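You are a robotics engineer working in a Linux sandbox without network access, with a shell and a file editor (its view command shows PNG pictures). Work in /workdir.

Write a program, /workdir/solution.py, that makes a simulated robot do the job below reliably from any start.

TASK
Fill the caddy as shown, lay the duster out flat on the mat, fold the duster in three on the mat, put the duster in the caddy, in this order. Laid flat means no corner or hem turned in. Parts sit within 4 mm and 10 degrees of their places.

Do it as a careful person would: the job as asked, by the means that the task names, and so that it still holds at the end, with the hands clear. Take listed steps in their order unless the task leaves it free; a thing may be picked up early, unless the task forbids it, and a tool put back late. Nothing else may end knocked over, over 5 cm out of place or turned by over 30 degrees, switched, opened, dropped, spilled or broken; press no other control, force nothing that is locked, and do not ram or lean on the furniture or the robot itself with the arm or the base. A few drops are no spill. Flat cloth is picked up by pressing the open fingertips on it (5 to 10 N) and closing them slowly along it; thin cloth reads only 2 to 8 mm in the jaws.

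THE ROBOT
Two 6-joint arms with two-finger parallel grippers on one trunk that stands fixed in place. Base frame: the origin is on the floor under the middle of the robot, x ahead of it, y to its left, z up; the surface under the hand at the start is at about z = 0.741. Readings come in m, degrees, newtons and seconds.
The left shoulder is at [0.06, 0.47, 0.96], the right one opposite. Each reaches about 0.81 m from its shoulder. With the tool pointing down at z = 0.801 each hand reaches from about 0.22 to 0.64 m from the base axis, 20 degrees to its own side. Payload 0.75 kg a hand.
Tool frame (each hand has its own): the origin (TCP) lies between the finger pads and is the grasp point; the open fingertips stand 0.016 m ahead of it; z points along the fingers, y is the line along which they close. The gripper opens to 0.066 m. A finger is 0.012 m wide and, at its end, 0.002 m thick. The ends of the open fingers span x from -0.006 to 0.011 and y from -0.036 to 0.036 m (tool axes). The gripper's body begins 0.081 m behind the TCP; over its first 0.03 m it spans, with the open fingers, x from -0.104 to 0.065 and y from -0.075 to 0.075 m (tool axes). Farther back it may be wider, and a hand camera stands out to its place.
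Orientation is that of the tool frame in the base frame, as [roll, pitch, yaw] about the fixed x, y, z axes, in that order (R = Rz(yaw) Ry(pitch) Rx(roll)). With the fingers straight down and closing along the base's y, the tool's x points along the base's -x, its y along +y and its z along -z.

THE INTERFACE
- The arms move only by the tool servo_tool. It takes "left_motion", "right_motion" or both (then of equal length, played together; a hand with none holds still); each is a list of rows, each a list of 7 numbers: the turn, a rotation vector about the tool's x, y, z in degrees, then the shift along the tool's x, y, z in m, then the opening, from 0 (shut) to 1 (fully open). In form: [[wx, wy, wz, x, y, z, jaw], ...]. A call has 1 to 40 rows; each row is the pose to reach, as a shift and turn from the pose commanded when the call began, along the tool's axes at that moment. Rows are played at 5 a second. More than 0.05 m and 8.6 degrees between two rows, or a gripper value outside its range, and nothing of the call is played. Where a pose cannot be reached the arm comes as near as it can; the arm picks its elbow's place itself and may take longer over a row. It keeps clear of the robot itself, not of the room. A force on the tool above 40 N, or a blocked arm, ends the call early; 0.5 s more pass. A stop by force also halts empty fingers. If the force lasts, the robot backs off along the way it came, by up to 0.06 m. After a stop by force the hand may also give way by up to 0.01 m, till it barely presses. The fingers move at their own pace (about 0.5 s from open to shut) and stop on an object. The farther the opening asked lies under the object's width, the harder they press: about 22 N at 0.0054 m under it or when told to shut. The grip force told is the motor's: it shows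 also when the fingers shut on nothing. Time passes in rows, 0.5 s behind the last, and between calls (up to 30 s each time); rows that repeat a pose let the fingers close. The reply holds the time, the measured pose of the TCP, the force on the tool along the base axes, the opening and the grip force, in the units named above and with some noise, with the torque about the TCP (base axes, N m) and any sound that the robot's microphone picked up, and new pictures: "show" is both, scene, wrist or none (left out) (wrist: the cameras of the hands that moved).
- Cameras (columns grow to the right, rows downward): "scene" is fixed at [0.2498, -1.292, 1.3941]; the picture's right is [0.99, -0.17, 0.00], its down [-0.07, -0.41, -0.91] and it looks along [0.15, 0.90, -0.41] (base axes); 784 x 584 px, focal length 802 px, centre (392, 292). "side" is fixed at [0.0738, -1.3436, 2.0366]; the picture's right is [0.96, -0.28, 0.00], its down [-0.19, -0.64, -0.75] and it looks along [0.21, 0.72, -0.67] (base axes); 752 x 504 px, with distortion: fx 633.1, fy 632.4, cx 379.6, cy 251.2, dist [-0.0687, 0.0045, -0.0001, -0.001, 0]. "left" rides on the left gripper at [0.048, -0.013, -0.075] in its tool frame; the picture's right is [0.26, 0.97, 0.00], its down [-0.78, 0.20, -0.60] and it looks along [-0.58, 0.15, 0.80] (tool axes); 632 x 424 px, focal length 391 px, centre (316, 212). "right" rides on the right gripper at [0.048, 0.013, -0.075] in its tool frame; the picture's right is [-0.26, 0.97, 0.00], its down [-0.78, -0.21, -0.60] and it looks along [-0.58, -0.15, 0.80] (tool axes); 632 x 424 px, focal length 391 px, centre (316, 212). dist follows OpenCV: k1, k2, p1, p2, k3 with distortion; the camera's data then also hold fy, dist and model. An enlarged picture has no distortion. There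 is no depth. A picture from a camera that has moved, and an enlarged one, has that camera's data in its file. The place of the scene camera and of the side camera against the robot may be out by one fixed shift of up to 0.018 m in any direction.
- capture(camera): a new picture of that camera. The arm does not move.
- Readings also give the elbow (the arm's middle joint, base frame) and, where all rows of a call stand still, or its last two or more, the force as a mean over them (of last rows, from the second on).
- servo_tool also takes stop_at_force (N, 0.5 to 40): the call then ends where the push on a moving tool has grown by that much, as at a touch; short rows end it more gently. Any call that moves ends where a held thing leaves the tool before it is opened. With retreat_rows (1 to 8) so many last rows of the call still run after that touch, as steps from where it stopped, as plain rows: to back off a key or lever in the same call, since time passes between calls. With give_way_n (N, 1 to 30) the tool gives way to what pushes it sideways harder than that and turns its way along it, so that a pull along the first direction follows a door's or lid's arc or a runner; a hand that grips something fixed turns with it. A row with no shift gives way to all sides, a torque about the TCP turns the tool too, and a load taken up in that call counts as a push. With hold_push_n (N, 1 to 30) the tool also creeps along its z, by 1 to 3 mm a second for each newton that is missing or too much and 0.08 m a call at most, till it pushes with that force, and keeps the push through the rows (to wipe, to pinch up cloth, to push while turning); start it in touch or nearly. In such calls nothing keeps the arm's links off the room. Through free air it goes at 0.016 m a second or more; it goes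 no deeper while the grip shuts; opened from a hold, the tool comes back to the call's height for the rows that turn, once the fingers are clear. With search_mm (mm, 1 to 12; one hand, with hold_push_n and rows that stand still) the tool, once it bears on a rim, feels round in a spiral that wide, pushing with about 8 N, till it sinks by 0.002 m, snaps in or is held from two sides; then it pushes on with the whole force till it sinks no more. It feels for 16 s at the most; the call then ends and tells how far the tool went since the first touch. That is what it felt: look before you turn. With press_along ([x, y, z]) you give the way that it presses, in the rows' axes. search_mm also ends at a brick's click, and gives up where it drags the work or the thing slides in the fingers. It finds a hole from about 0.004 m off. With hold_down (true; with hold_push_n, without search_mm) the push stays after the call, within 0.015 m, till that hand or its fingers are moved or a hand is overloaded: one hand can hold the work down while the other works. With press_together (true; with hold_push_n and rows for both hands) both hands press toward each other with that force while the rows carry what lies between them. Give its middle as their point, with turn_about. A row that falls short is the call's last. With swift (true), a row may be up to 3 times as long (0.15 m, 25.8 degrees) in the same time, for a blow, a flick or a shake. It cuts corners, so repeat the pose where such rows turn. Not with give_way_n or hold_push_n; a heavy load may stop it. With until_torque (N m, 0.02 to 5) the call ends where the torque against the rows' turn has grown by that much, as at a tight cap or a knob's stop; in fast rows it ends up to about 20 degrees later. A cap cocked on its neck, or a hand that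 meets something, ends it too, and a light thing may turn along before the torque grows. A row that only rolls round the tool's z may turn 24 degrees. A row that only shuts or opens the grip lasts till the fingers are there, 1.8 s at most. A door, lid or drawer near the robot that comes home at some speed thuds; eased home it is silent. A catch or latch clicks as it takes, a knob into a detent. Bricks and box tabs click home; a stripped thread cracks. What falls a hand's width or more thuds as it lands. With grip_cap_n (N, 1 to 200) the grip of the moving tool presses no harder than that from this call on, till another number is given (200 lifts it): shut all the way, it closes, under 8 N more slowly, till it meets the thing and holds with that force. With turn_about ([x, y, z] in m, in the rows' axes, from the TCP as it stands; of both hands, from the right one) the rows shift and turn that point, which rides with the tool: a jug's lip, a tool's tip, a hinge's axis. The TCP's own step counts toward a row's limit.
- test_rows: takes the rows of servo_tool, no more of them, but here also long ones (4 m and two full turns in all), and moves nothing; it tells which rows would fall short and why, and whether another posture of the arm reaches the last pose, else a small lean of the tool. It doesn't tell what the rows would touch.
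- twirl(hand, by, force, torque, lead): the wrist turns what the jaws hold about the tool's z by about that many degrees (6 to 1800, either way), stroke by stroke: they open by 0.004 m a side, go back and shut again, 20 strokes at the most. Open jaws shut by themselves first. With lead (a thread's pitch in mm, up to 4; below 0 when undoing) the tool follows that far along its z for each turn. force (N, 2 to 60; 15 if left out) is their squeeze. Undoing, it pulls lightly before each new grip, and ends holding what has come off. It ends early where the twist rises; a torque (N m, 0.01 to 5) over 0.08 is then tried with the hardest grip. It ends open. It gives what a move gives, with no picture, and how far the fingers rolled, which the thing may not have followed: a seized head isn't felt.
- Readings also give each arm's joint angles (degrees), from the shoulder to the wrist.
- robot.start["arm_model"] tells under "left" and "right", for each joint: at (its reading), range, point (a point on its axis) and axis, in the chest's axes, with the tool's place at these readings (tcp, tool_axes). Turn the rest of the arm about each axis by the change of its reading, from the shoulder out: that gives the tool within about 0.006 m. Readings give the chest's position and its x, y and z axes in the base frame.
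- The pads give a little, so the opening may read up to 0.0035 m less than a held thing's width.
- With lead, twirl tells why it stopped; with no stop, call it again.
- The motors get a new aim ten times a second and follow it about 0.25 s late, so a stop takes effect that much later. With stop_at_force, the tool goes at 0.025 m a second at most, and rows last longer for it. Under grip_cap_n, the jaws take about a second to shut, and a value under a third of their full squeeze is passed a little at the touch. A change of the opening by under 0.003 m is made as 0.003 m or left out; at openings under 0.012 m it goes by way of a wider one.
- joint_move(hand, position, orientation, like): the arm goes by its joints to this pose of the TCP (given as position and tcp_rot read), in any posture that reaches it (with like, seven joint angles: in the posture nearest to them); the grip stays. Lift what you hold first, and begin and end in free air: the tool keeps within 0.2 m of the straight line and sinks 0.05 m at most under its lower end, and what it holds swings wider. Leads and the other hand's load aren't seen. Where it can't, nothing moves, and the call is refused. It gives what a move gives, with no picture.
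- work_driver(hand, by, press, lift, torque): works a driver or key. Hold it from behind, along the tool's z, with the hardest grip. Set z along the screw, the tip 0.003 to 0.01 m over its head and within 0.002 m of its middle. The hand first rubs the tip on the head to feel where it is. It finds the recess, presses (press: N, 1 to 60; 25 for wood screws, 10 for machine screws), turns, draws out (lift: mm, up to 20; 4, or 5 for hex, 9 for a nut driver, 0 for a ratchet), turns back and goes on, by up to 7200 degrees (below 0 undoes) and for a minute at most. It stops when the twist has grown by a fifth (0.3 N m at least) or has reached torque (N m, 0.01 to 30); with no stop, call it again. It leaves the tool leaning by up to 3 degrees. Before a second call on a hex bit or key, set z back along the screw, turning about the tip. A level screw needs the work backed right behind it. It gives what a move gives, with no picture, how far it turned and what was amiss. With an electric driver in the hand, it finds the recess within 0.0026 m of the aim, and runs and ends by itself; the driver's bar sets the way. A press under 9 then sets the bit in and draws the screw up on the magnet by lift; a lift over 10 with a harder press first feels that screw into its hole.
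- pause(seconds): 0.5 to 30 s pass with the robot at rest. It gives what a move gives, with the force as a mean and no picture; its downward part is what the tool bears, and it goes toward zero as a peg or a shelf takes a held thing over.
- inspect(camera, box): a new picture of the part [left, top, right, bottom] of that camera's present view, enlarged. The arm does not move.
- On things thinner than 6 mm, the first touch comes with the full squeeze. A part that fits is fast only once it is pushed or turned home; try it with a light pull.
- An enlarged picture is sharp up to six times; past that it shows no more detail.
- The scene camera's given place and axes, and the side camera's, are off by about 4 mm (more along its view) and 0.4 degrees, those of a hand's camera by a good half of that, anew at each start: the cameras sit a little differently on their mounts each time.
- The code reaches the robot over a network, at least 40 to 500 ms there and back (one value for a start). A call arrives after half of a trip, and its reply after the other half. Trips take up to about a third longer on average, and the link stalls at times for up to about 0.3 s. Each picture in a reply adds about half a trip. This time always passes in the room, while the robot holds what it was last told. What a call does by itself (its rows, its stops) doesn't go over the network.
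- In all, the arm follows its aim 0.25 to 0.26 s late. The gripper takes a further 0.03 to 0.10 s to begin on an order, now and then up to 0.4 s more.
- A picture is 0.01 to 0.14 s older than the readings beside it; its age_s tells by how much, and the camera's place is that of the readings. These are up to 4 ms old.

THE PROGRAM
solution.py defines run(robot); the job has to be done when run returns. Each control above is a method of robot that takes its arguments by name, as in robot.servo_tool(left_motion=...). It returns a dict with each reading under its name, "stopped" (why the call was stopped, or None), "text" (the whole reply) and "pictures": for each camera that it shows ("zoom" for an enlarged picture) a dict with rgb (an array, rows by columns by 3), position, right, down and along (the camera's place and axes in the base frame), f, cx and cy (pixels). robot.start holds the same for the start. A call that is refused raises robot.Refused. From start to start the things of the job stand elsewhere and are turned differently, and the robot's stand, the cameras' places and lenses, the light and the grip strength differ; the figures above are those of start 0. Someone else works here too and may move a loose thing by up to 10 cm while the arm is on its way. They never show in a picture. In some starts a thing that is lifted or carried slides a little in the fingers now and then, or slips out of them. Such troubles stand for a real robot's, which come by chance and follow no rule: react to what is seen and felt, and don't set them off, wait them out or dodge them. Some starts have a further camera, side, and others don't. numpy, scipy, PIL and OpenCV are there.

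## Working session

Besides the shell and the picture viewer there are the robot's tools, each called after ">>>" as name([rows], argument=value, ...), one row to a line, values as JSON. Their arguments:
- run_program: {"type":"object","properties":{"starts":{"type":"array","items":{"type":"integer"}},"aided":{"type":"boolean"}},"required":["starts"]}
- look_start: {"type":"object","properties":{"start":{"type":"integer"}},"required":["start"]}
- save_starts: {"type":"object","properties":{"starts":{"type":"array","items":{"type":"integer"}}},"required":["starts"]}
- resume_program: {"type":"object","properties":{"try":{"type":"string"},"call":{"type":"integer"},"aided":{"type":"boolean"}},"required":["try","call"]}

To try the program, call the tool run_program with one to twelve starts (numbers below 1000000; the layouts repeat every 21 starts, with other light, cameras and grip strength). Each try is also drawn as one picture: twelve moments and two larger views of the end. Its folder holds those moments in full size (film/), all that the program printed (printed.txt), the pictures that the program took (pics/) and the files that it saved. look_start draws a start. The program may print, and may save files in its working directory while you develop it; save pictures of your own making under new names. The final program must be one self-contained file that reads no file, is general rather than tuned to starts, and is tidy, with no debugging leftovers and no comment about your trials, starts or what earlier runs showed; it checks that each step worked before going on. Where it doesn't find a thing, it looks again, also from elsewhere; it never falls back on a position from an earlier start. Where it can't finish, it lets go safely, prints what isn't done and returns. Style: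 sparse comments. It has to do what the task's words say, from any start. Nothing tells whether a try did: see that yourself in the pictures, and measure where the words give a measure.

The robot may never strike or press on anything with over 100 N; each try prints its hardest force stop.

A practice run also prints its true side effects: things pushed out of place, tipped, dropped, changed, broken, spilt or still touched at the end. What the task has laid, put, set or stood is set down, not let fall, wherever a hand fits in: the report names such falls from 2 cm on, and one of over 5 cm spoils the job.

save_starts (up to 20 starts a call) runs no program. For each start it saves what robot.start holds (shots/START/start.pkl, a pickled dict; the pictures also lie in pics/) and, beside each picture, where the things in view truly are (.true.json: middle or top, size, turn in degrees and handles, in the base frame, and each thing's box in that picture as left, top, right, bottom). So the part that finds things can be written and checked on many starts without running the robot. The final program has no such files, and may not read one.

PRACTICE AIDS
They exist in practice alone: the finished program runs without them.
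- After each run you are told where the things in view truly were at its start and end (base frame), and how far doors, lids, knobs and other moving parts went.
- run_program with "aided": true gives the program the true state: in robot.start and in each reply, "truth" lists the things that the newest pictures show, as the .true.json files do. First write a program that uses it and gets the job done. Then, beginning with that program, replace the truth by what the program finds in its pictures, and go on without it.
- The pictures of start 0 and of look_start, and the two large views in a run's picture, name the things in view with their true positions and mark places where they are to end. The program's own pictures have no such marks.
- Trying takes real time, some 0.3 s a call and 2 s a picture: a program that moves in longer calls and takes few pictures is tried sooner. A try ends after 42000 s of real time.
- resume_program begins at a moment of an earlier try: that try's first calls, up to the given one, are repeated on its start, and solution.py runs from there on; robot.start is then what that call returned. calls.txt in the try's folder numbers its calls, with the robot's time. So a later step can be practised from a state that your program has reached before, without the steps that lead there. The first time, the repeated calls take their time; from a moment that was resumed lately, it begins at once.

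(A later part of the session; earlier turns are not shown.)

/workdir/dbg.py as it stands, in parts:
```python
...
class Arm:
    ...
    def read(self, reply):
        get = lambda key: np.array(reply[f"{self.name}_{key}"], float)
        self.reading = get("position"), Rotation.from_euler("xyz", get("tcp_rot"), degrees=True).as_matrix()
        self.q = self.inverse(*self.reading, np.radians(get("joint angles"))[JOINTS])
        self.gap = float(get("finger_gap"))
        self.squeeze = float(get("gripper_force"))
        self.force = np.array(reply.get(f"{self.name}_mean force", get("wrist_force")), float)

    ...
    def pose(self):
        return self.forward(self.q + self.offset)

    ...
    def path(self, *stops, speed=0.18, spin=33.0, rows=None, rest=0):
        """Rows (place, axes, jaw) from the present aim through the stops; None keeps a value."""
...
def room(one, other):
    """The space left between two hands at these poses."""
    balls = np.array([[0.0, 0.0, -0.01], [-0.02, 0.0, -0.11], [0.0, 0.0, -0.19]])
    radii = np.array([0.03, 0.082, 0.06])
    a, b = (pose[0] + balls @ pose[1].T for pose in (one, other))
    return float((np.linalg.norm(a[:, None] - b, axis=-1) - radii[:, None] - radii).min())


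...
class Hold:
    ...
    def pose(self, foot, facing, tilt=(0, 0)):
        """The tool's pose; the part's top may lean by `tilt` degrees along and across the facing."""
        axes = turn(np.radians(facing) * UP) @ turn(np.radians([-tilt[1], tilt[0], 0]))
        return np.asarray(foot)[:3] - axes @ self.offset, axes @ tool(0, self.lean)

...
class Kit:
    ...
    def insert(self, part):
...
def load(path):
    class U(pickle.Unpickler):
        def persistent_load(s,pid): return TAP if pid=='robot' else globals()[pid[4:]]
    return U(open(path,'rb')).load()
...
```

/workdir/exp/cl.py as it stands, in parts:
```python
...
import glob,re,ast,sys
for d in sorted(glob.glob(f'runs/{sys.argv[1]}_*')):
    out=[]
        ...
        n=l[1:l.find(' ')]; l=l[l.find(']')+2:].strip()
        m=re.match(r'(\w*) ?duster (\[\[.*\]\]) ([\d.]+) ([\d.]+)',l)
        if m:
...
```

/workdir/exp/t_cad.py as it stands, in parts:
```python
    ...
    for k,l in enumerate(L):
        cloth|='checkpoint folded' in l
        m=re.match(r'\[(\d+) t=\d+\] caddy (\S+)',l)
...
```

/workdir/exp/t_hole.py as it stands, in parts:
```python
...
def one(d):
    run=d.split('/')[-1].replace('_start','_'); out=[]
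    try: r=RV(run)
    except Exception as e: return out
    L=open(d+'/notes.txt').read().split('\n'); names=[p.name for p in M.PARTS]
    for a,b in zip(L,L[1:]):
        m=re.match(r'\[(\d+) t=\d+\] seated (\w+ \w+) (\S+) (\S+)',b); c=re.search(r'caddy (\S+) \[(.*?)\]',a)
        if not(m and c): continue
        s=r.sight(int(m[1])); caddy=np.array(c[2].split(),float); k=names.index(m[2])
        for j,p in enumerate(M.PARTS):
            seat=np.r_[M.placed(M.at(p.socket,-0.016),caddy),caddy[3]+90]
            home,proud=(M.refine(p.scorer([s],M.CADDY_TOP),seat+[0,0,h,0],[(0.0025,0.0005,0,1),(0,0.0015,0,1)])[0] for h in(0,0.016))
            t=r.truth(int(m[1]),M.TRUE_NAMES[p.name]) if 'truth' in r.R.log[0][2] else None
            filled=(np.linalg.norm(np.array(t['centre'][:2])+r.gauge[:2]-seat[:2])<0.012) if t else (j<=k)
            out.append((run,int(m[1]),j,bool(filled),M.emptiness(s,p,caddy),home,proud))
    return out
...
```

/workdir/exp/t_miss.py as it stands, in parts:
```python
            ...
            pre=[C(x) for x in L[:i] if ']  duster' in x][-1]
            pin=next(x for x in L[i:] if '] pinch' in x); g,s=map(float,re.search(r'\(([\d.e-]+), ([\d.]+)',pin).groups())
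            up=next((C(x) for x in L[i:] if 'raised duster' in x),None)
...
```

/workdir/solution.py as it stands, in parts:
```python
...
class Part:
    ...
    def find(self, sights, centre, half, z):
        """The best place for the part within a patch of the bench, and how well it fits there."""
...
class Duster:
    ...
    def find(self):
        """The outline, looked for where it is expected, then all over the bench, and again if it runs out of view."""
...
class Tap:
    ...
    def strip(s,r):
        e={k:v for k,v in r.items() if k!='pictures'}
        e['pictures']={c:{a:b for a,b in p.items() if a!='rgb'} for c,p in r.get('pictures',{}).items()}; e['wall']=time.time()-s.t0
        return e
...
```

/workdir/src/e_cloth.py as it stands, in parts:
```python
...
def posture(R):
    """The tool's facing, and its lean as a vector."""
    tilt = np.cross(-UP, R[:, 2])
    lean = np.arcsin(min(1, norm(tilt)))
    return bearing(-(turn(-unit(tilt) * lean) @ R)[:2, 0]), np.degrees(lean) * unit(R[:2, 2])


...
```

>>> run_program(starts=[229,230,169,183,184,170,180,181,171], aided=true)

```text
start 229: the program ran to its end; ended at 398 s after 302 calls; force stops 0; side effects: none; picture: runs/040_start229/film.png
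truly, at the start (base frame, m): caddy middle [0.525, -0.418, 0.755], turned -90.0 degrees; beeswax tin middle [0.372, 0.385, 0.757], turned 88.0 degrees; cork rubbing block middle [0.409, 0.317, 0.758], turned 162.0 degrees; pale filler stick middle [0.292, 0.088, 0.765], turned -67.0 degrees; dark filler stick middle [0.307, 0.228, 0.765], turned 31.0 degrees; small oil bottle middle [0.351, 0.305, 0.781], turned 4.0 degrees; duster middle [0.579, 0.309, 0.741], its own corners [[0.44, 0.455, 0.74], [0.43, 0.176, 0.744], [0.714, 0.167, 0.741], [0.718, 0.447, 0.741]], 100% lying open; mat top [0.49, -0.035, 0.743], turned -90.0 degrees; caddy top [0.525, -0.45, 0.746], turned -90.0 degrees
truly, at the end (base frame, m): caddy middle [0.519, -0.425, 0.755], turned -88.0 degrees; beeswax tin middle [0.397, -0.36, 0.771], turned -13.0 degrees; cork rubbing block middle [0.465, -0.359, 0.772], turned 91.0 degrees; pale filler stick middle [0.522, -0.356, 0.779], turned -133.0 degrees; dark filler stick middle [0.572, -0.355, 0.779], turned -42.0 degrees; small oil bottle middle [0.636, -0.353, 0.795], turned -82.0 degrees; duster middle [0.514, -0.468, 0.75], its own corners [[0.662, -0.428, 0.75], [0.394, -0.413, 0.761], [0.377, -0.493, 0.749], [0.628, -0.518, 0.77]], 34% lying open; mat top [0.49, -0.035, 0.743], turned -90.0 degrees; caddy top [0.52, -0.457, 0.746], turned -88.0 degrees; forked post middle [0.38, -0.611, 0.75], turned 0.0 degrees; model slat middle [0.548, -0.55, 0.745], turned 0.0 degrees; model leg middle [0.36, -0.717, 0.768], turned -93.0 degrees; crest rail middle [0.548, -0.606, 0.747], turned 0.0 degrees
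done

start 230: the program ran to its end; ended at 575 s after 328 calls; force stops 0; side effects: none; picture: runs/040_start230/film.png
truly, at the start (base frame, m): caddy middle [0.496, -0.414, 0.755], turned -91.0 degrees; beeswax tin middle [0.309, 0.28, 0.757], turned -20.0 degrees; cork rubbing block middle [0.439, 0.361, 0.759], turned -8.0 degrees; pale filler stick middle [0.359, 0.349, 0.765], turned 167.0 degrees; dark filler stick middle [0.442, 0.309, 0.766], turned -122.0 degrees; small oil bottle middle [0.406, 0.236, 0.781], turned -40.0 degrees; duster middle [0.575, 0.289, 0.741], its own corners [[0.43, 0.431, 0.741], [0.43, 0.157, 0.744], [0.712, 0.149, 0.741], [0.712, 0.429, 0.741]], 100% lying open; mat top [0.49, -0.035, 0.743], turned -90.0 degrees; caddy top [0.496, -0.446, 0.746], turned -91.0 degrees
truly, at the end (base frame, m): caddy middle [0.494, -0.42, 0.755], turned -91.0 degrees; beeswax tin middle [0.374, -0.351, 0.771], turned -118.0 degrees; cork rubbing block middle [0.443, -0.351, 0.772], turned -92.0 degrees; pale filler stick middle [0.499, -0.352, 0.779], turned 70.0 degrees; dark filler stick middle [0.549, -0.353, 0.779], turned 171.0 degrees; small oil bottle middle [0.613, -0.353, 0.795], turned -124.0 degrees; duster middle [0.484, -0.442, 0.754], its own corners [[0.619, -0.39, 0.762], [0.363, -0.414, 0.766], [0.349, -0.457, 0.747], [0.564, -0.45, 0.749]], 33% lying open; mat top [0.49, -0.035, 0.743], turned -90.0 degrees; caddy top [0.493, -0.452, 0.746], turned -91.0 degrees; forked post middle [0.38, -0.611, 0.75], turned 0.0 degrees; model slat middle [0.548, -0.55, 0.745], turned 0.0 degrees; model leg middle [0.36, -0.717, 0.768], turned -93.0 degrees; crest rail middle [0.548, -0.606, 0.747],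 turned 0.0 degrees
the beeswax tin is not where it was
done

start 169: the program ran to its end; ended at 178 s after 96 calls; force stops 0; side effects: none; picture: runs/040_start169/film.png
truly, at the start (base frame, m): caddy middle [0.428, -0.366, 0.755], turned -91.0 degrees; beeswax tin middle [0.372, 0.317, 0.757], turned -152.0 degrees; cork rubbing block middle [0.358, 0.399, 0.758], turned 89.0 degrees; pale filler stick middle [0.318, 0.439, 0.765], turned 110.0 degrees; dark filler stick middle [0.273, 0.319, 0.765], turned -7.0 degrees; small oil bottle middle [0.281, 0.382, 0.781], turned -141.0 degrees; duster middle [0.534, 0.378, 0.752], its own corners [[0.413, 0.481, 0.741], [0.462, 0.26, 0.746], [0.633, 0.311, 0.742], [0.626, 0.48, 0.742]], 51% lying open; mat top [0.44, 0.015, 0.743], turned -90.0 degrees; caddy top [0.428, -0.398, 0.746], turned -91.0 degrees
truly, at the end (base frame, m): caddy middle [0.428, -0.366, 0.755], turned -91.0 degrees; beeswax tin middle [0.372, 0.317, 0.757], turned -152.0 degrees; cork rubbing block middle [0.358, 0.399, 0.758], turned 89.0 degrees; pale filler stick middle [0.318, 0.439, 0.765], turned 110.0 degrees; dark filler stick middle [0.273, 0.319, 0.765], turned -7.0 degrees; small oil bottle middle [0.281, 0.382, 0.781], turned -141.0 degrees; duster middle [0.497, 0.005, 0.747], its own corners [[0.452, 0.151, 0.749], [0.448, -0.12, 0.752], [0.538, -0.134, 0.744], [0.533, 0.132, 0.743]], 36% lying open; mat top [0.44, 0.015, 0.743], turned -90.0 degrees; caddy top [0.428, -0.398, 0.746], turned -91.0 degrees
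done

start 183: the program ran to its end; ended at 194 s after 115 calls; force stops 1, the hardest at 40 N; side effects: none; picture: runs/040_start183/film.png
truly, at the start (base frame, m): caddy middle [0.523, -0.412, 0.755], turned -88.0 degrees; beeswax tin middle [0.315, 0.243, 0.757], turned 66.0 degrees; cork rubbing block middle [0.401, 0.4, 0.758], turned 92.0 degrees; pale filler stick middle [0.412, 0.272, 0.765], turned 22.0 degrees; dark filler stick middle [0.291, 0.318, 0.765], turned -12.0 degrees; small oil bottle middle [0.352, 0.32, 0.781], turned -61.0 degrees; duster middle [0.584, 0.328, 0.752], its own corners [[0.463, 0.431, 0.741], [0.512, 0.21, 0.746], [0.683, 0.261, 0.742], [0.676, 0.43, 0.742]], 51% lying open; mat top [0.49, -0.035, 0.743], turned -90.0 degrees; caddy top [0.524, -0.444, 0.746], turned -88.0 degrees
truly, at the end (base frame, m): caddy middle [0.523, -0.412, 0.755], turned -88.0 degrees; beeswax tin middle [0.315, 0.243, 0.757], turned 66.0 degrees; cork rubbing block middle [0.401, 0.4, 0.758], turned 92.0 degrees; pale filler stick middle [0.412, 0.272, 0.765], turned 22.0 degrees; dark filler stick middle [0.291, 0.318, 0.765], turned -12.0 degrees; small oil bottle middle [0.352, 0.32, 0.781], turned -61.0 degrees; duster middle [0.508, 0.021, 0.746], its own corners [[0.449, 0.157, 0.752], [0.46, -0.113, 0.755], [0.55, -0.112, 0.745], [0.529, 0.159, 0.744]], 35% lying open; mat top [0.49, -0.035, 0.743], turned -90.0 degrees; caddy top [0.524, -0.444, 0.746], turned -88.0 degrees
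done

start 184: the program ran to its end; ended at 218 s after 101 calls; force stops 0; side effects: none; picture: runs/040_start184/film.png
truly, at the start (base frame, m): caddy middle [0.536, -0.302, 0.755], turned -85.0 degrees; beeswax tin middle [0.497, 0.37, 0.757], turned 126.0 degrees; cork rubbing block middle [0.455, 0.465, 0.758], turned -60.0 degrees; pale filler stick middle [0.391, 0.466, 0.765], turned 135.0 degrees; dark filler stick middle [0.411, 0.355, 0.765], turned -60.0 degrees; small oil bottle middle [0.369, 0.41, 0.781], turned -8.0 degrees; duster middle [0.634, 0.428, 0.752], its own corners [[0.513, 0.531, 0.741], [0.562, 0.311, 0.746], [0.733, 0.361, 0.742], [0.726, 0.53, 0.742]], 51% lying open; mat top [0.54, 0.065, 0.743], turned -90.0 degrees; caddy top [0.538, -0.334, 0.746], turned -85.0 degrees
truly, at the end (base frame, m): caddy middle [0.536, -0.302, 0.755], turned -85.0 degrees; beeswax tin middle [0.497, 0.37, 0.757], turned 126.0 degrees; cork rubbing block middle [0.455, 0.465, 0.758], turned -60.0 degrees; pale filler stick middle [0.391, 0.466, 0.765], turned 135.0 degrees; dark filler stick middle [0.411, 0.355, 0.765], turned -60.0 degrees; small oil bottle middle [0.369, 0.41, 0.781], turned -8.0 degrees; duster middle [0.502, -0.001, 0.746], its own corners [[0.449, 0.148, 0.755], [0.45, -0.124, 0.752], [0.533, -0.145, 0.744], [0.533, 0.127, 0.743]], 38% lying open; mat top [0.54, 0.065, 0.743], turned -90.0 degrees; caddy top [0.538, -0.334, 0.746], turned -85.0 degrees
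done

start 170: the program ran to its end; ended at 546 s after 325 calls; force stops 0; side effects: none; picture: runs/040_start170/film.png
truly, at the start (base frame, m): caddy middle [0.431, -0.354, 0.755], turned -91.0 degrees; beeswax tin middle [0.295, 0.369, 0.757], turned -100.0 degrees; cork rubbing block middle [0.305, 0.453, 0.758], turned -177.0 degrees; pale filler stick middle [0.378, 0.318, 0.765], turned 72.0 degrees; dark filler stick middle [0.311, 0.298, 0.765], turned 113.0 degrees; small oil bottle middle [0.364, 0.408, 0.781], turned 61.0 degrees; duster middle [0.534, 0.378, 0.752], its own corners [[0.413, 0.481, 0.741], [0.462, 0.26, 0.746], [0.633, 0.311, 0.742], [0.626, 0.48, 0.742]], 51% lying open; mat top [0.44, 0.015, 0.743], turned -90.0 degrees; caddy top [0.431, -0.386, 0.746], turned -91.0 degrees; leaflet middle [0.769, 0.22, 0.873], turned -90.0 degrees
truly, at the end (base frame, m): caddy middle [0.417, -0.356, 0.755], turned -91.0 degrees; beeswax tin middle [0.295, 0.369, 0.757], turned -100.0 degrees; cork rubbing block middle [0.305, 0.453, 0.758], turned -177.0 degrees; pale filler stick middle [0.378, 0.318, 0.765], turned 72.0 degrees; dark filler stick middle [0.311, 0.298, 0.765], turned 113.0 degrees; small oil bottle middle [0.364, 0.408, 0.781], turned 61.0 degrees; duster middle [0.486, 0.032, 0.747], its own corners [[0.532, 0.175, 0.744], [0.524, -0.099, 0.743], [0.447, -0.108, 0.75], [0.44, 0.152, 0.763]], 36% lying open; mat top [0.44, 0.015, 0.743], turned -90.0 degrees; caddy top [0.417, -0.388, 0.746], turned -91.0 degrees; leaflet middle [0.769, 0.22, 0.873], turned -90.0 degrees
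the duster is out of the left hand's reach
the duster is out of the left hand's reach
the duster's corner could not be picked up
the duster is out of the left hand's reach
the duster is out of the right hand's reach
the hands would meet
the duster's corner is not where it was
done

start 180: the program ran to its end; ended at 470 s after 287 calls; force stops 1, the hardest at 40 N; side effects: none; picture: runs/040_start180/film.png
truly, at the start (base frame, m): caddy middle [0.506, -0.424, 0.755], turned -90.0 degrees; beeswax tin middle [0.355, 0.363, 0.757], turned 80.0 degrees; cork rubbing block middle [0.468, 0.261, 0.758], turned 168.0 degrees; pale filler stick middle [0.414, 0.259, 0.765], turned 51.0 degrees; dark filler stick middle [0.309, 0.265, 0.765], turned -168.0 degrees; small oil bottle middle [0.43, 0.333, 0.781], turned 8.0 degrees; duster middle [0.584, 0.328, 0.752], its own corners [[0.463, 0.431, 0.741], [0.512, 0.211, 0.746], [0.683, 0.261, 0.742], [0.676, 0.43, 0.742]], 51% lying open; mat top [0.49, -0.035, 0.743], turned -90.0 degrees; caddy top [0.506, -0.456, 0.746], turned -90.0 degrees
truly, at the end (base frame, m): caddy middle [0.506, -0.424, 0.755], turned -90.0 degrees; beeswax tin middle [0.355, 0.363, 0.757], turned 80.0 degrees; cork rubbing block middle [0.464, 0.256, 0.758], turned 156.0 degrees; pale filler stick middle [0.414, 0.259, 0.765], turned 51.0 degrees; dark filler stick middle [0.309, 0.265, 0.765], turned -168.0 degrees; small oil bottle middle [0.43, 0.333, 0.781], turned 8.0 degrees; duster middle [0.506, -0.002, 0.747], its own corners [[0.543, 0.128, 0.744], [0.534, -0.136, 0.744], [0.453, -0.128, 0.744], [0.468, 0.14, 0.755]], 37% lying open; mat top [0.49, -0.035, 0.743], turned -90.0 degrees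; caddy top [0.506, -0.456, 0.746], turned -90.0 degrees
the duster is out of the right hand's reach
the duster is out of the right hand's reach
the duster's corner could not be picked up
done

start 181: the program ran to its end; ended at 264 s after 149 calls; force stops 1, the hardest at 40 N; side effects: care cloth is still touched; picture: runs/040_start181/film.png
truly, at the start (base frame, m): caddy middle [0.518, -0.469, 0.755], turned -88.0 degrees; beeswax tin middle [0.356, 0.32, 0.757], turned 1.0 degrees; cork rubbing block middle [0.456, 0.283, 0.758], turned -113.0 degrees; pale filler stick middle [0.45, 0.235, 0.765], turned -1.0 degrees; dark filler stick middle [0.341, 0.212, 0.765], turned 40.0 degrees; small oil bottle middle [0.404, 0.217, 0.781], turned -17.0 degrees; duster middle [0.584, 0.278, 0.752], its own corners [[0.463, 0.381, 0.741], [0.512, 0.16, 0.746], [0.683, 0.211, 0.742], [0.676, 0.38, 0.742]], 51% lying open; mat top [0.49, -0.085, 0.743], turned -90.0 degrees; caddy top [0.52, -0.501, 0.746], turned -88.0 degrees
truly, at the end (base frame, m): caddy middle [0.518, -0.469, 0.755], turned -88.0 degrees; beeswax tin middle [0.356, 0.32, 0.757], turned 1.0 degrees; cork rubbing block middle [0.456, 0.282, 0.758], turned -114.0 degrees; pale filler stick middle [0.45, 0.235, 0.765], turned -1.0 degrees; dark filler stick middle [0.341, 0.212, 0.765], turned 41.0 degrees; small oil bottle middle [0.404, 0.217, 0.781], turned -17.0 degrees; duster middle [0.382, 0.026, 0.837], its own corners [[0.298, 0.104, 0.744], [0.334, -0.101, 0.754], [0.393, -0.1, 0.962], [0.382, 0.127, 0.925]], 25% lying open; mat top [0.49, -0.085, 0.743], turned -90.0 degrees; caddy top [0.52, -0.501, 0.746], turned -88.0 degrees; leaflet middle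 [0.819, 0.12, 0.873], turned -90.0 degrees
the duster slipped
the hands would meet
the hands would meet
the hands would meet
the hands would meet
the hands would meet
the hands would meet
the hands would meet
the hands would meet
the hands would meet
the hands would meet
the hands would meet
the hands would meet
the hands would meet
the hands would meet
the hands would meet
the hands would meet
the hands would meet
the hands would meet
the hands would meet
the hands would meet
the hands would meet
the hands would meet
the hands would meet
the duster could not be brought further

start 171: the program ran to its end; ended at 632 s after 341 calls; force stops 0; side effects: none; picture: runs/040_start171/film.png
truly, at the start (base frame, m): caddy middle [0.425, -0.35, 0.755], turned -87.0 degrees; beeswax tin middle [0.327, 0.356, 0.757], turned -75.0 degrees; cork rubbing block middle [0.395, 0.435, 0.758], turned 137.0 degrees; pale filler stick middle [0.427, 0.336, 0.765], turned 91.0 degrees; dark filler stick middle [0.429, 0.278, 0.765], turned -4.0 degrees; small oil bottle middle [0.274, 0.291, 0.781], turned 145.0 degrees; duster middle [0.534, 0.378, 0.752], its own corners [[0.413, 0.481, 0.741], [0.462, 0.26, 0.746], [0.633, 0.311, 0.742], [0.626, 0.48, 0.742]], 51% lying open; mat top [0.44, 0.015, 0.743], turned -90.0 degrees; caddy top [0.427, -0.382, 0.746], turned -87.0 degrees; leaflet middle [0.769, 0.22, 0.873], turned -90.0 degrees
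truly, at the end (base frame, m): caddy middle [0.425, -0.35, 0.755], turned -87.0 degrees; beeswax tin middle [0.327, 0.356, 0.757], turned -75.0 degrees; cork rubbing block middle [0.395, 0.435, 0.758], turned 137.0 degrees; pale filler stick middle [0.425, 0.334, 0.765], turned 85.0 degrees; dark filler stick middle [0.429, 0.278, 0.765], turned -4.0 degrees; small oil bottle middle [0.274, 0.291, 0.781], turned 145.0 degrees; duster middle [0.487, -0.019, 0.748], its own corners [[0.476, 0.136, 0.756], [0.442, -0.126, 0.771], [0.499, -0.172, 0.746], [0.546, 0.079, 0.755]], 37% lying open; mat top [0.44, 0.015, 0.743], turned -90.0 degrees; caddy top [0.427, -0.382, 0.746], turned -87.0 degrees; model slat middle [0.498, -0.5, 0.745], turned 0.0 degrees; leaflet middle [0.777, -0.269, 0.873], turned -101.0 degrees
the hands would meet
the hands would meet
the duster's corner is not where it was
done
```

```bash
cd /workdir && cp final_039.py solution.py && cat > exp/cl2.py <<'EOF'
"""Compact cloth log: cl2.py run"""
import glob,re,sys
for d in sorted(glob.glob(f'runs/{sys.argv[1]}_*')):
    out=[]
    for l in open(d+'/notes.txt'):
        n=l[1:l.find(' ')]; l=l[l.find(']')+2:].strip()
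        m=re.match(r'(\w*) ?duster (\[\[.*\]\]) ([\d.]+) ([\d.]+)',l)
        if m:
            if not m[1]: out.append('T'+m[3])
        elif l.startswith('see'):
            m=re.match(r'see (\S+) (\S+) \[.*?\] (\S+) (\S+) (\[.*?\])',l); out.append(f'\n  [{n}] see{m[1]} lack{m[3]} rot{m[4]} {m[5]}')
        elif l.startswith('pinch'): out.append('p'+''.join('+' if float(g)>0.0005 else '0' for g in re.findall(r'\(([\d.e-]+),',l)))
        elif l.startswith(('MISHAP','FAULT','CRASH','FAILED','tray','SHORT','SPREAD','SHAKE')): out.append(l[:70])
        elif l.startswith('STOPPED'): out.append('STOP')
        elif l.startswith(('nudge','slide l','slide r')) and 'TRUE' not in l and out and 'see' in ''.join(out[-3:]): out.append(l[:5])
        elif l.startswith('checkpoint f'): out.append(l[11:].upper())
    print(d[5:],' '.join(out))
EOF
python exp/cl2.py 040; grep "rim\|seated" runs/040_start230/notes.txt | cut -c1-80
```

```text
040_start169 
  [20] see0.472 lack37 rot6 [None, 138] T0.51 p+ 
  [34] see0.801 lack84 rot21 [9, None] T0.82 SPREAD -1 p++ 
  [51] see0.971 lack12 rot-1 [4, 11] T1.0 SPREAD 1 p+0 p+ 
  [78] see0.973 lack12 rot1 [4, 20] T1.0 FLAT p++ FOLDED 
  [96] see0.347 lack14 rot0 [25, 22] T0.36
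040_start170 
  [20] see0.478 lack36 rot7 [85, 138] T0.51 p+ 
  [35] see0.815 lack73 rot19 [14, None] T0.82 SPREAD -1 p++ FAULT spread 
  [54] see0.172 lack57 rot-1 [None, None] T0.21 
  [57] see0.28 lack38 rot9 [107, 147] T0.21 SPREAD -1 MISHAP the duster is out of the left hand's reach 
  [60] see0.209 lack36 rot-1 [115, 107] T0.21 SPREAD 1 MISHAP the duster is out of the left hand's reach 
  [63] see0.212 lack34 rot-1 [113, 107] T0.21 SHAKE right p0 p0 p0 p0 MISHAP the duster's corner could not be picked up 
  [106] see0.222 lack32 rot-4 [128, 116] T0.22 SPREAD -1 MISHAP the duster is out of the left hand's reach 
  [109] see0.221 lack32 rot-4 [129, 118] T0.22 SHAKE right p+ 
  [126] see0.378 lack58 rot-44 [59, 177] T0.41 nudge 
  [136] see0.415 lack70 rot-39 [59, 161] T0.44 SHAKE right p+ 
  [153] see0.579 lack63 rot34 [None, None] T0.59 SHAKE right MISHAP the duster is out of the right hand's reach 
  [160] see0.589 lack67 rot35 [None, None] T0.59 SHAKE left p+ 
  [177] see0.342 lack91 rot-27 [91, None] T0.36 SHAKE right p+ 
  [192] see0.213 lack46 rot-41 [None, 129] T0.23 SPREAD 1 MISHAP the hands would meet 
  [199] see0.224 lack58 rot-21 [None, 135] T0.23 SPREAD 1 MISHAP the duster's corner is not where it was 
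  [206] see0.225 lack57 rot-22 [None, 136] T0.23 SHAKE right p+ 
  [223] see0.287 lack58 rot-34 [104, None] T0.3 SPREAD -1 p++ 
  [242] see0.591 lack55 rot-6 [53, 86] T0.62 SPREAD -1 p++ 
  [260] see0.643 lack57 rot-15 [88, 60] T0.68 SPREAD 1 p0+ p+ 
  [287] see0.905 lack22 rot-7 [28, 29] T0.94 SPREAD -1 p++ 
  [305] see0.933 lack25 rot0 [40, 12] T0.97 FLAT p++ FOLDED 
  [325] see0.346 lack16 rot2 [21, 19] T0.36
040_start171 
  [20] see0.512 lack65 rot6 [215, 147] T0.51 p+ 
  [35] see0.728 lack83 rot15 [10, 106] T0.75 SPREAD -1 p++ FAULT spread 
  [54] see0.54 lack105 rot13 [None, None] T0.58 
  [58] see0.551 lack103 rot11 [None, 145] T0.58 SPREAD 1 p++ 
  [78] see0.721 lack103 rot-37 [158, 153] T0.75 SPREAD -1 p+0 p+ 
  [105] see0.364 lack41 rot1 [107, 116] T0.39 SPREAD 1 MISHAP the hands would meet 
  [113] see0.37 lack45 rot1 [78, 114] T0.39 SHAKE left p+ 
  [129] see0.361 lack40 rot43 [68, 138] T0.39 nudge 
  [140] see0.399 lack53 rot22 [78, 103] T0.42 SPREAD -1 p++ 
  [158] see0.445 lack124 rot30 [20, None] T0.48 SPREAD -1 p++ 
  [176] see0.474 lack118 rot27 [40, None] T0.51 SHAKE right p+ 
  [194] see0.51 lack86 rot16 [114, None] T0.52 SPREAD -1 MISHAP the hands would meet 
  [201] see0.52 lack85 rot14 [None, None] T0.52 SHAKE left p+ 
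  [220] see0.421 lack81 rot-35 [45, None] T0.46 nudge 
  [228] see0.456 lack87 rot-36 [43, None] T0.48 SHAKE right p+ 
  [243] see0.417 lack86 rot-35 [None, 114] T0.41 SPREAD 1 MISHAP the duster's corner is not where it was 
  [249] see0.425 lack87 rot-34 [None, 117] T0.41 SPREAD 1 p0+ p0 STOP p+ 
  [285] see0.917 lack33 rot-6 [17, 50] T0.96 SPREAD -1 p++ 
  [303] see0.939 lack31 rot-1 [7, 36] T0.97 SPREAD -1 p++ 
  [321] see0.952 lack23 rot-8 [20, 36] T0.99 FLAT p++ FOLDED 
  [341] see0.349 lack24 rot-5 [40, 39] T0.37
040_start180 
  [20] see0.468 lack50 rot-4 [None, None] T0.51 
  [22] see0.489 lack50 rot-3 [199, 148] T0.51 p+ 
  [38] see0.733 lack85 rot8 [21, None] T0.75 SPREAD -1 p++ FAULT spread 
  [57] see0.402 lack39 rot-2 [46, 45] T0.26 
  [60] see0.427 lack53 rot-2 [45, 100] T0.26 SPREAD -1 MISHAP the duster is out of the right hand's reach 
  [64] see0.438 lack76 rot-2 [46, 235] T0.26 SPREAD -1 MISHAP the duster is out of the right hand's reach 
  [68] see0.436 lack76 rot-2 [46, 184] T0.26 SHAKE left p0 STOP p0 p0 STOP p+ 
  [116] see0.372 lack61 rot-33 [85, None] T0.38 SPREAD -1 p0+ p+ 
  [144] see0.618 lack43 rot-2 [105, 15] T0.65 nudge 
  [155] see0.695 lack68 rot5 [90, 10] T0.73 nudge 
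  [164] see0.724 lack68 rot10 [97, 10] T0.76 SPREAD 1 p0+ p0 STOP p0 p0 MISHAP the duster's corner could not be picked up 
  [211] see0.792 lack61 rot7 [77, 39] T0.82 SPREAD -1 p+0 p+ 
  [237] see0.822 lack66 rot10 [45, 42] T0.86 SPREAD 1 STOP p0+ p+ 
  [266] see0.935 lack25 rot0 [23, 46] T0.97 FLAT p++ FOLDED 
  [287] see0.362 lack27 rot0 [21, 14] T0.37
040_start181 
  [20] see0.502 lack56 rot7 [190, 147] T0.51 p+ 
  [34] see0.727 lack94 rot7 [17, None] T0.73 SPREAD -1 p++ FAULT spread 
  [52] see0.362 lack96 rot3 [None, None] T0.38 SHAKE left p0 p+ 
  [78] see0.431 lack83 rot-32 [108, 192] T0.43 SPREAD -1 p++ 
  [97] see0.7 lack49 rot4 [47, 66] T0.73 SPREAD -1 p++ 
  [113] see0.708 lack59 rot10 [34, 69] T0.74 SPREAD -1 p++ 
  [130] see0.707 lack43 rot11 [None, 101] T0.74 SPREAD 1 p+0 p+ STOP MISHAP the duster slipped MISHAP the hands would meet MISHAP the hands would meet MISHAP the hands would meet MISHAP the hands would meet MISHAP the hands would meet MISHAP the hands would meet MISHAP the hands would meet MISHAP the hands would meet MISHAP the hands would meet MISHAP the hands would meet MISHAP the hands would meet MISHAP the hands would meet MISHAP the hands would meet MISHAP the hands would meet MISHAP the hands would meet MISHAP the hands would meet MISHAP the hands would meet MISHAP the hands would meet MISHAP the hands would meet MISHAP the hands would meet MISHAP the hands would meet MISHAP the hands would meet MISHAP the hands would meet FAILED the duster could not be brought further
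040_start183 
  [20] see0.456 lack37 rot6 [None, None] T0.51 
  [22] see0.481 lack37 rot6 [78, 140] T0.51 STOP p+ 
  [40] see0.8 lack86 rot12 [9, None] T0.82 SPREAD -1 p++ 
  [58] see0.975 lack11 rot-1 [8, 10] T1.0 SPREAD 1 p0+ p+ 
  [84] see0.983 lack18 rot-4 [8, 33] T1.0 FLAT STOP p0+ p+ FOLDED 
  [115] see0.354 lack18 rot1 [6, 31] T0.35
040_start184 
  [20] see0.481 lack37 rot7 [83, 138] T0.51 p+ 
  [36] see0.748 lack85 rot9 [12, 104] T0.77 SPREAD -1 p++ 
  [55] see0.917 lack12 rot0 [18, 8] T0.95 SPREAD 1 p0+ p+ 
  [80] see0.96 lack14 rot-5 [14, 19] T0.99 FLAT p++ FOLDED 
  [101] see0.37 lack16 rot0 [16, 13] T0.38
040_start229 FILLED 
  [243] see0.985 lack14 rot-1 [12, 15] T1.0 slide 
  [253] see0.993 lack13 rot3 [7, 7] T1.0 slide 
  [261] see0.996 lack11 rot-2 [7, 8] T1.0 FLAT p++ FOLDED 
  [280] see0.357 lack15 rot2 [9, 17] T0.38 T0.38 p+ tray 0.297 [-0.1431 -0.0629] [0.1285 0.0469] 1.0 T0.34
040_start230 MISHAP the beeswax tin is not where it was FILLED 
  [261] see0.968 lack12 rot0 [16, 12] T1.0 slide 
  [270] see0.988 lack10 rot4 [7, 8] T1.0 slide 
  [278] see0.99 lack11 rot-2 [6, 9] T1.0 FLAT STOP p0+ p+ FOLDED 
  [306] see0.354 lack16 rot3 [5, 13] T0.37 T0.37 p+ tray 0.263 [-0.1383 -0.0393] [0.123 0.064] 1.0 T0.33
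[62 t=105] seated oil bottle 0.49 0.29 ('TRUE', ([1., 1.]), 'z', 0, 0.754, 'tilt
[62 t=105] rim oil bottle 0.53
[62 t=105] rim dark stick 0.94
[107 t=177] seated dark stick 0.52 0.3 ('TRUE', ([1., 1.]), 'z', 0, 0.754, 'tilt
[107 t=177] rim dark stick 0.15
[107 t=177] rim pale stick 0.94
[151 t=247] seated pale stick 0.1 0.07 ('TRUE', ([2., 1.]), 'z', 0, 0.754, 'tilt
[151 t=247] rim pale stick 0.1
[151 t=247] rim cork block 0.94
[151 t=247] rim pale stick 0.1
[198 t=322] seated cork block 0.12 0.07 ('TRUE', ([2., 0.]), 'z', 0, 0.754, 'til
[198 t=322] rim cork block 0.1
[198 t=322] rim beeswax tin 0.93
[198 t=322] rim cork block 0.1
[208 t=337] seated beeswax tin 0.12 0.06 ('TRUE', ([-3., -691.]), 'z', 14, 0.74,
[208 t=337] rim beeswax tin 0.93
[208 t=337] rim beeswax tin 0.93
[210 t=341] seated beeswax tin 0.07 0.04 ('TRUE', ([-5., -690.]), 'z', 14, 0.74,
[210 t=341] rim beeswax tin 0.95
[210 t=341] rim beeswax tin 0.95
[259 t=420] seated beeswax tin 0.53 0.29 ('TRUE', ([2., 0.]), 'z', 0, 0.754, 'ti
[259 t=420] rim beeswax tin 0.52
```

```bash
cd /workdir && grep -A22 "^\[130 " runs/040_start181/notes.txt | grep -v "view" | cut -c1-230 | head -24; python - <<'EOF'
import pickle,sys
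sys.path.insert(0,'exp')
from rv import *
log=pickle.load(open('runs/040_start181/log.pkl','rb'))
rig,kit=M.load(glob.glob('runs/040_start181/ck_survey*')[0])[:2]
for i in range(len(log)-8,len(log)):
    if 'left_position' in log[i][2]:
        for a in rig.arms: a.read(log[i][2])
        print(i,[(a.pose[0].round(3),round(M.posture(a.pose[1])[0]),M.posture(a.pose[1])[1].round(),a.force.round(),a.gap) for a in rig.arms],round(M.room(rig.left.pose,rig.right.pose),3))
log=pickle.load(open('runs/040_start170/log.pkl','rb'))
last=None
for i,l in enumerate(log):
    for t in l[2].get('truth',[]):
        if t['name']=='caddy' and 'centre' in t:
            if last is None or abs(t['centre'][0]-last[0])>0.001: print(i,t['centre'])
            last=t['centre']; li=i
EOF
```

```text
[130 t=230] see 0.707 1.0 [0.2677 0.251 ] 43 11 [None, 101] [([0.294, 0.081]), ([0.322, -0.093]), ([0.58 , -0.029]), ([0.537, 0.157])]
[130 t=230]  duster [[0.29, 0.076, 0.747], [0.318, -0.098, 0.75], [0.58, -0.035, 0.745], [0.49, 0.154, 0.744]] 0.74 0.766
[130 t=230] SPREAD 1
[132 t=233] corner [0.5366 0.1573] -129 True [-0. -5.] -129 True
[133 t=233] corner [0.5802 -0.0294] 152 False [0. -0.] 152 False
[140 t=247] pinch [(0.0016, 23.2), (0.0, 26.0)]
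[143 t=249] corner [0.5806 -0.0297] 152 True [9. 24.] 157 True
[148 t=261] pinch [(0.0016, 26.2)]
[149 t=264] STOPPED stopped in row 12 (left hand): the force on the tool passed its limit at 40 N (the readings are from after the stop); the commanded pose is now the me
[149 t=264] carried [(0.0016, ([-14., 9., -3.])), (0.0016, ([-8., -2., -0.]))]
[149 t=264] MISHAP the duster slipped
[149 t=264] MISHAP the hands would meet
[149 t=264] MISHAP the hands would meet
[149 t=264] MISHAP the hands would meet
[149 t=264] MISHAP the hands would meet
[149 t=264] MISHAP the hands would meet
[149 t=264] MISHAP the hands would meet
[149 t=264] MISHAP the hands would meet
[149 t=264] MISHAP the hands would meet
[149 t=264] MISHAP the hands would meet
[149 t=264] MISHAP the hands would meet
[149 t=264] MISHAP the hands would meet
[149 t=264] MISHAP the hands would meet
[149 t=264] MISHAP the hands would meet
142 [(array([0.532, 0.145, 0.772]), -38, array([ 3., -2.]), array([13., -9., -6.]), 0.0016), (array([ 0.533, -0.093,  0.825]), 62, array([14., 27.]), array([17., 12., -4.]), 0.0655)] 0.107
144 [(array([0.532, 0.145, 0.773]), -38, array([ 3., -2.]), array([11., -8., -5.]), 0.0016), (array([ 0.574, -0.004,  0.781]), 63, array([17., 32.]), array([-1., -2.,  3.]), 0.0357)] 0.021
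145 [(array([0.533, 0.145, 0.773]), -38, array([ 3., -2.]), array([11., -7., -6.]), 0.0016), (array([ 0.573, -0.005,  0.778]), 63, array([17., 32.]), array([5., 4., 2.]), 0.0357)] 0.021
146 [(array([0.533, 0.145, 0.774]), -38, array([ 3., -2.]), array([11., -7., -5.]), 0.0016), (array([ 0.571, -0.005,  0.763]), 63, array([16., 32.]), array([-19., -15.,  12.]), 0.0359)] 0.023
147 [(array([0.533, 0.144, 0.776]), -38, array([ 3., -3.]), array([10., -7., -5.]), 0.0016), (array([ 0.57 , -0.002,  0.763]), 63, array([16., 32.]), array([-6., -5., 10.]), 0.0016)] 0.02
148 [(array([0.533, 0.144, 0.776]), -38, array([ 3., -3.]), array([ 9., -7., -4.]), 0.0016), (array([ 0.571, -0.004,  0.775]), 63, array([16., 32.]), array([20., 17., -8.]), 0.0016)] 0.02
149 [(array([0.409, 0.084, 0.967]), -45, array([ 1., -6.]), array([-14.,   9.,  -3.]), 0.0016), (array([ 0.403, -0.084,  0.968]), 54, array([ 6., 18.]), array([-8., -2., -0.]), 0.0016)] 0.02
0 [0.431, -0.354, 0.755]
66 [0.432, -0.354, 0.755]
67 [0.431, -0.354, 0.755]
68 [0.428, -0.354, 0.755]
69 [0.427, -0.355, 0.755]
73 [0.425, -0.355, 0.755]
75 [0.421, -0.356, 0.755]
80 [0.42, -0.356, 0.755]
102 [0.417, -0.356, 0.755]
```

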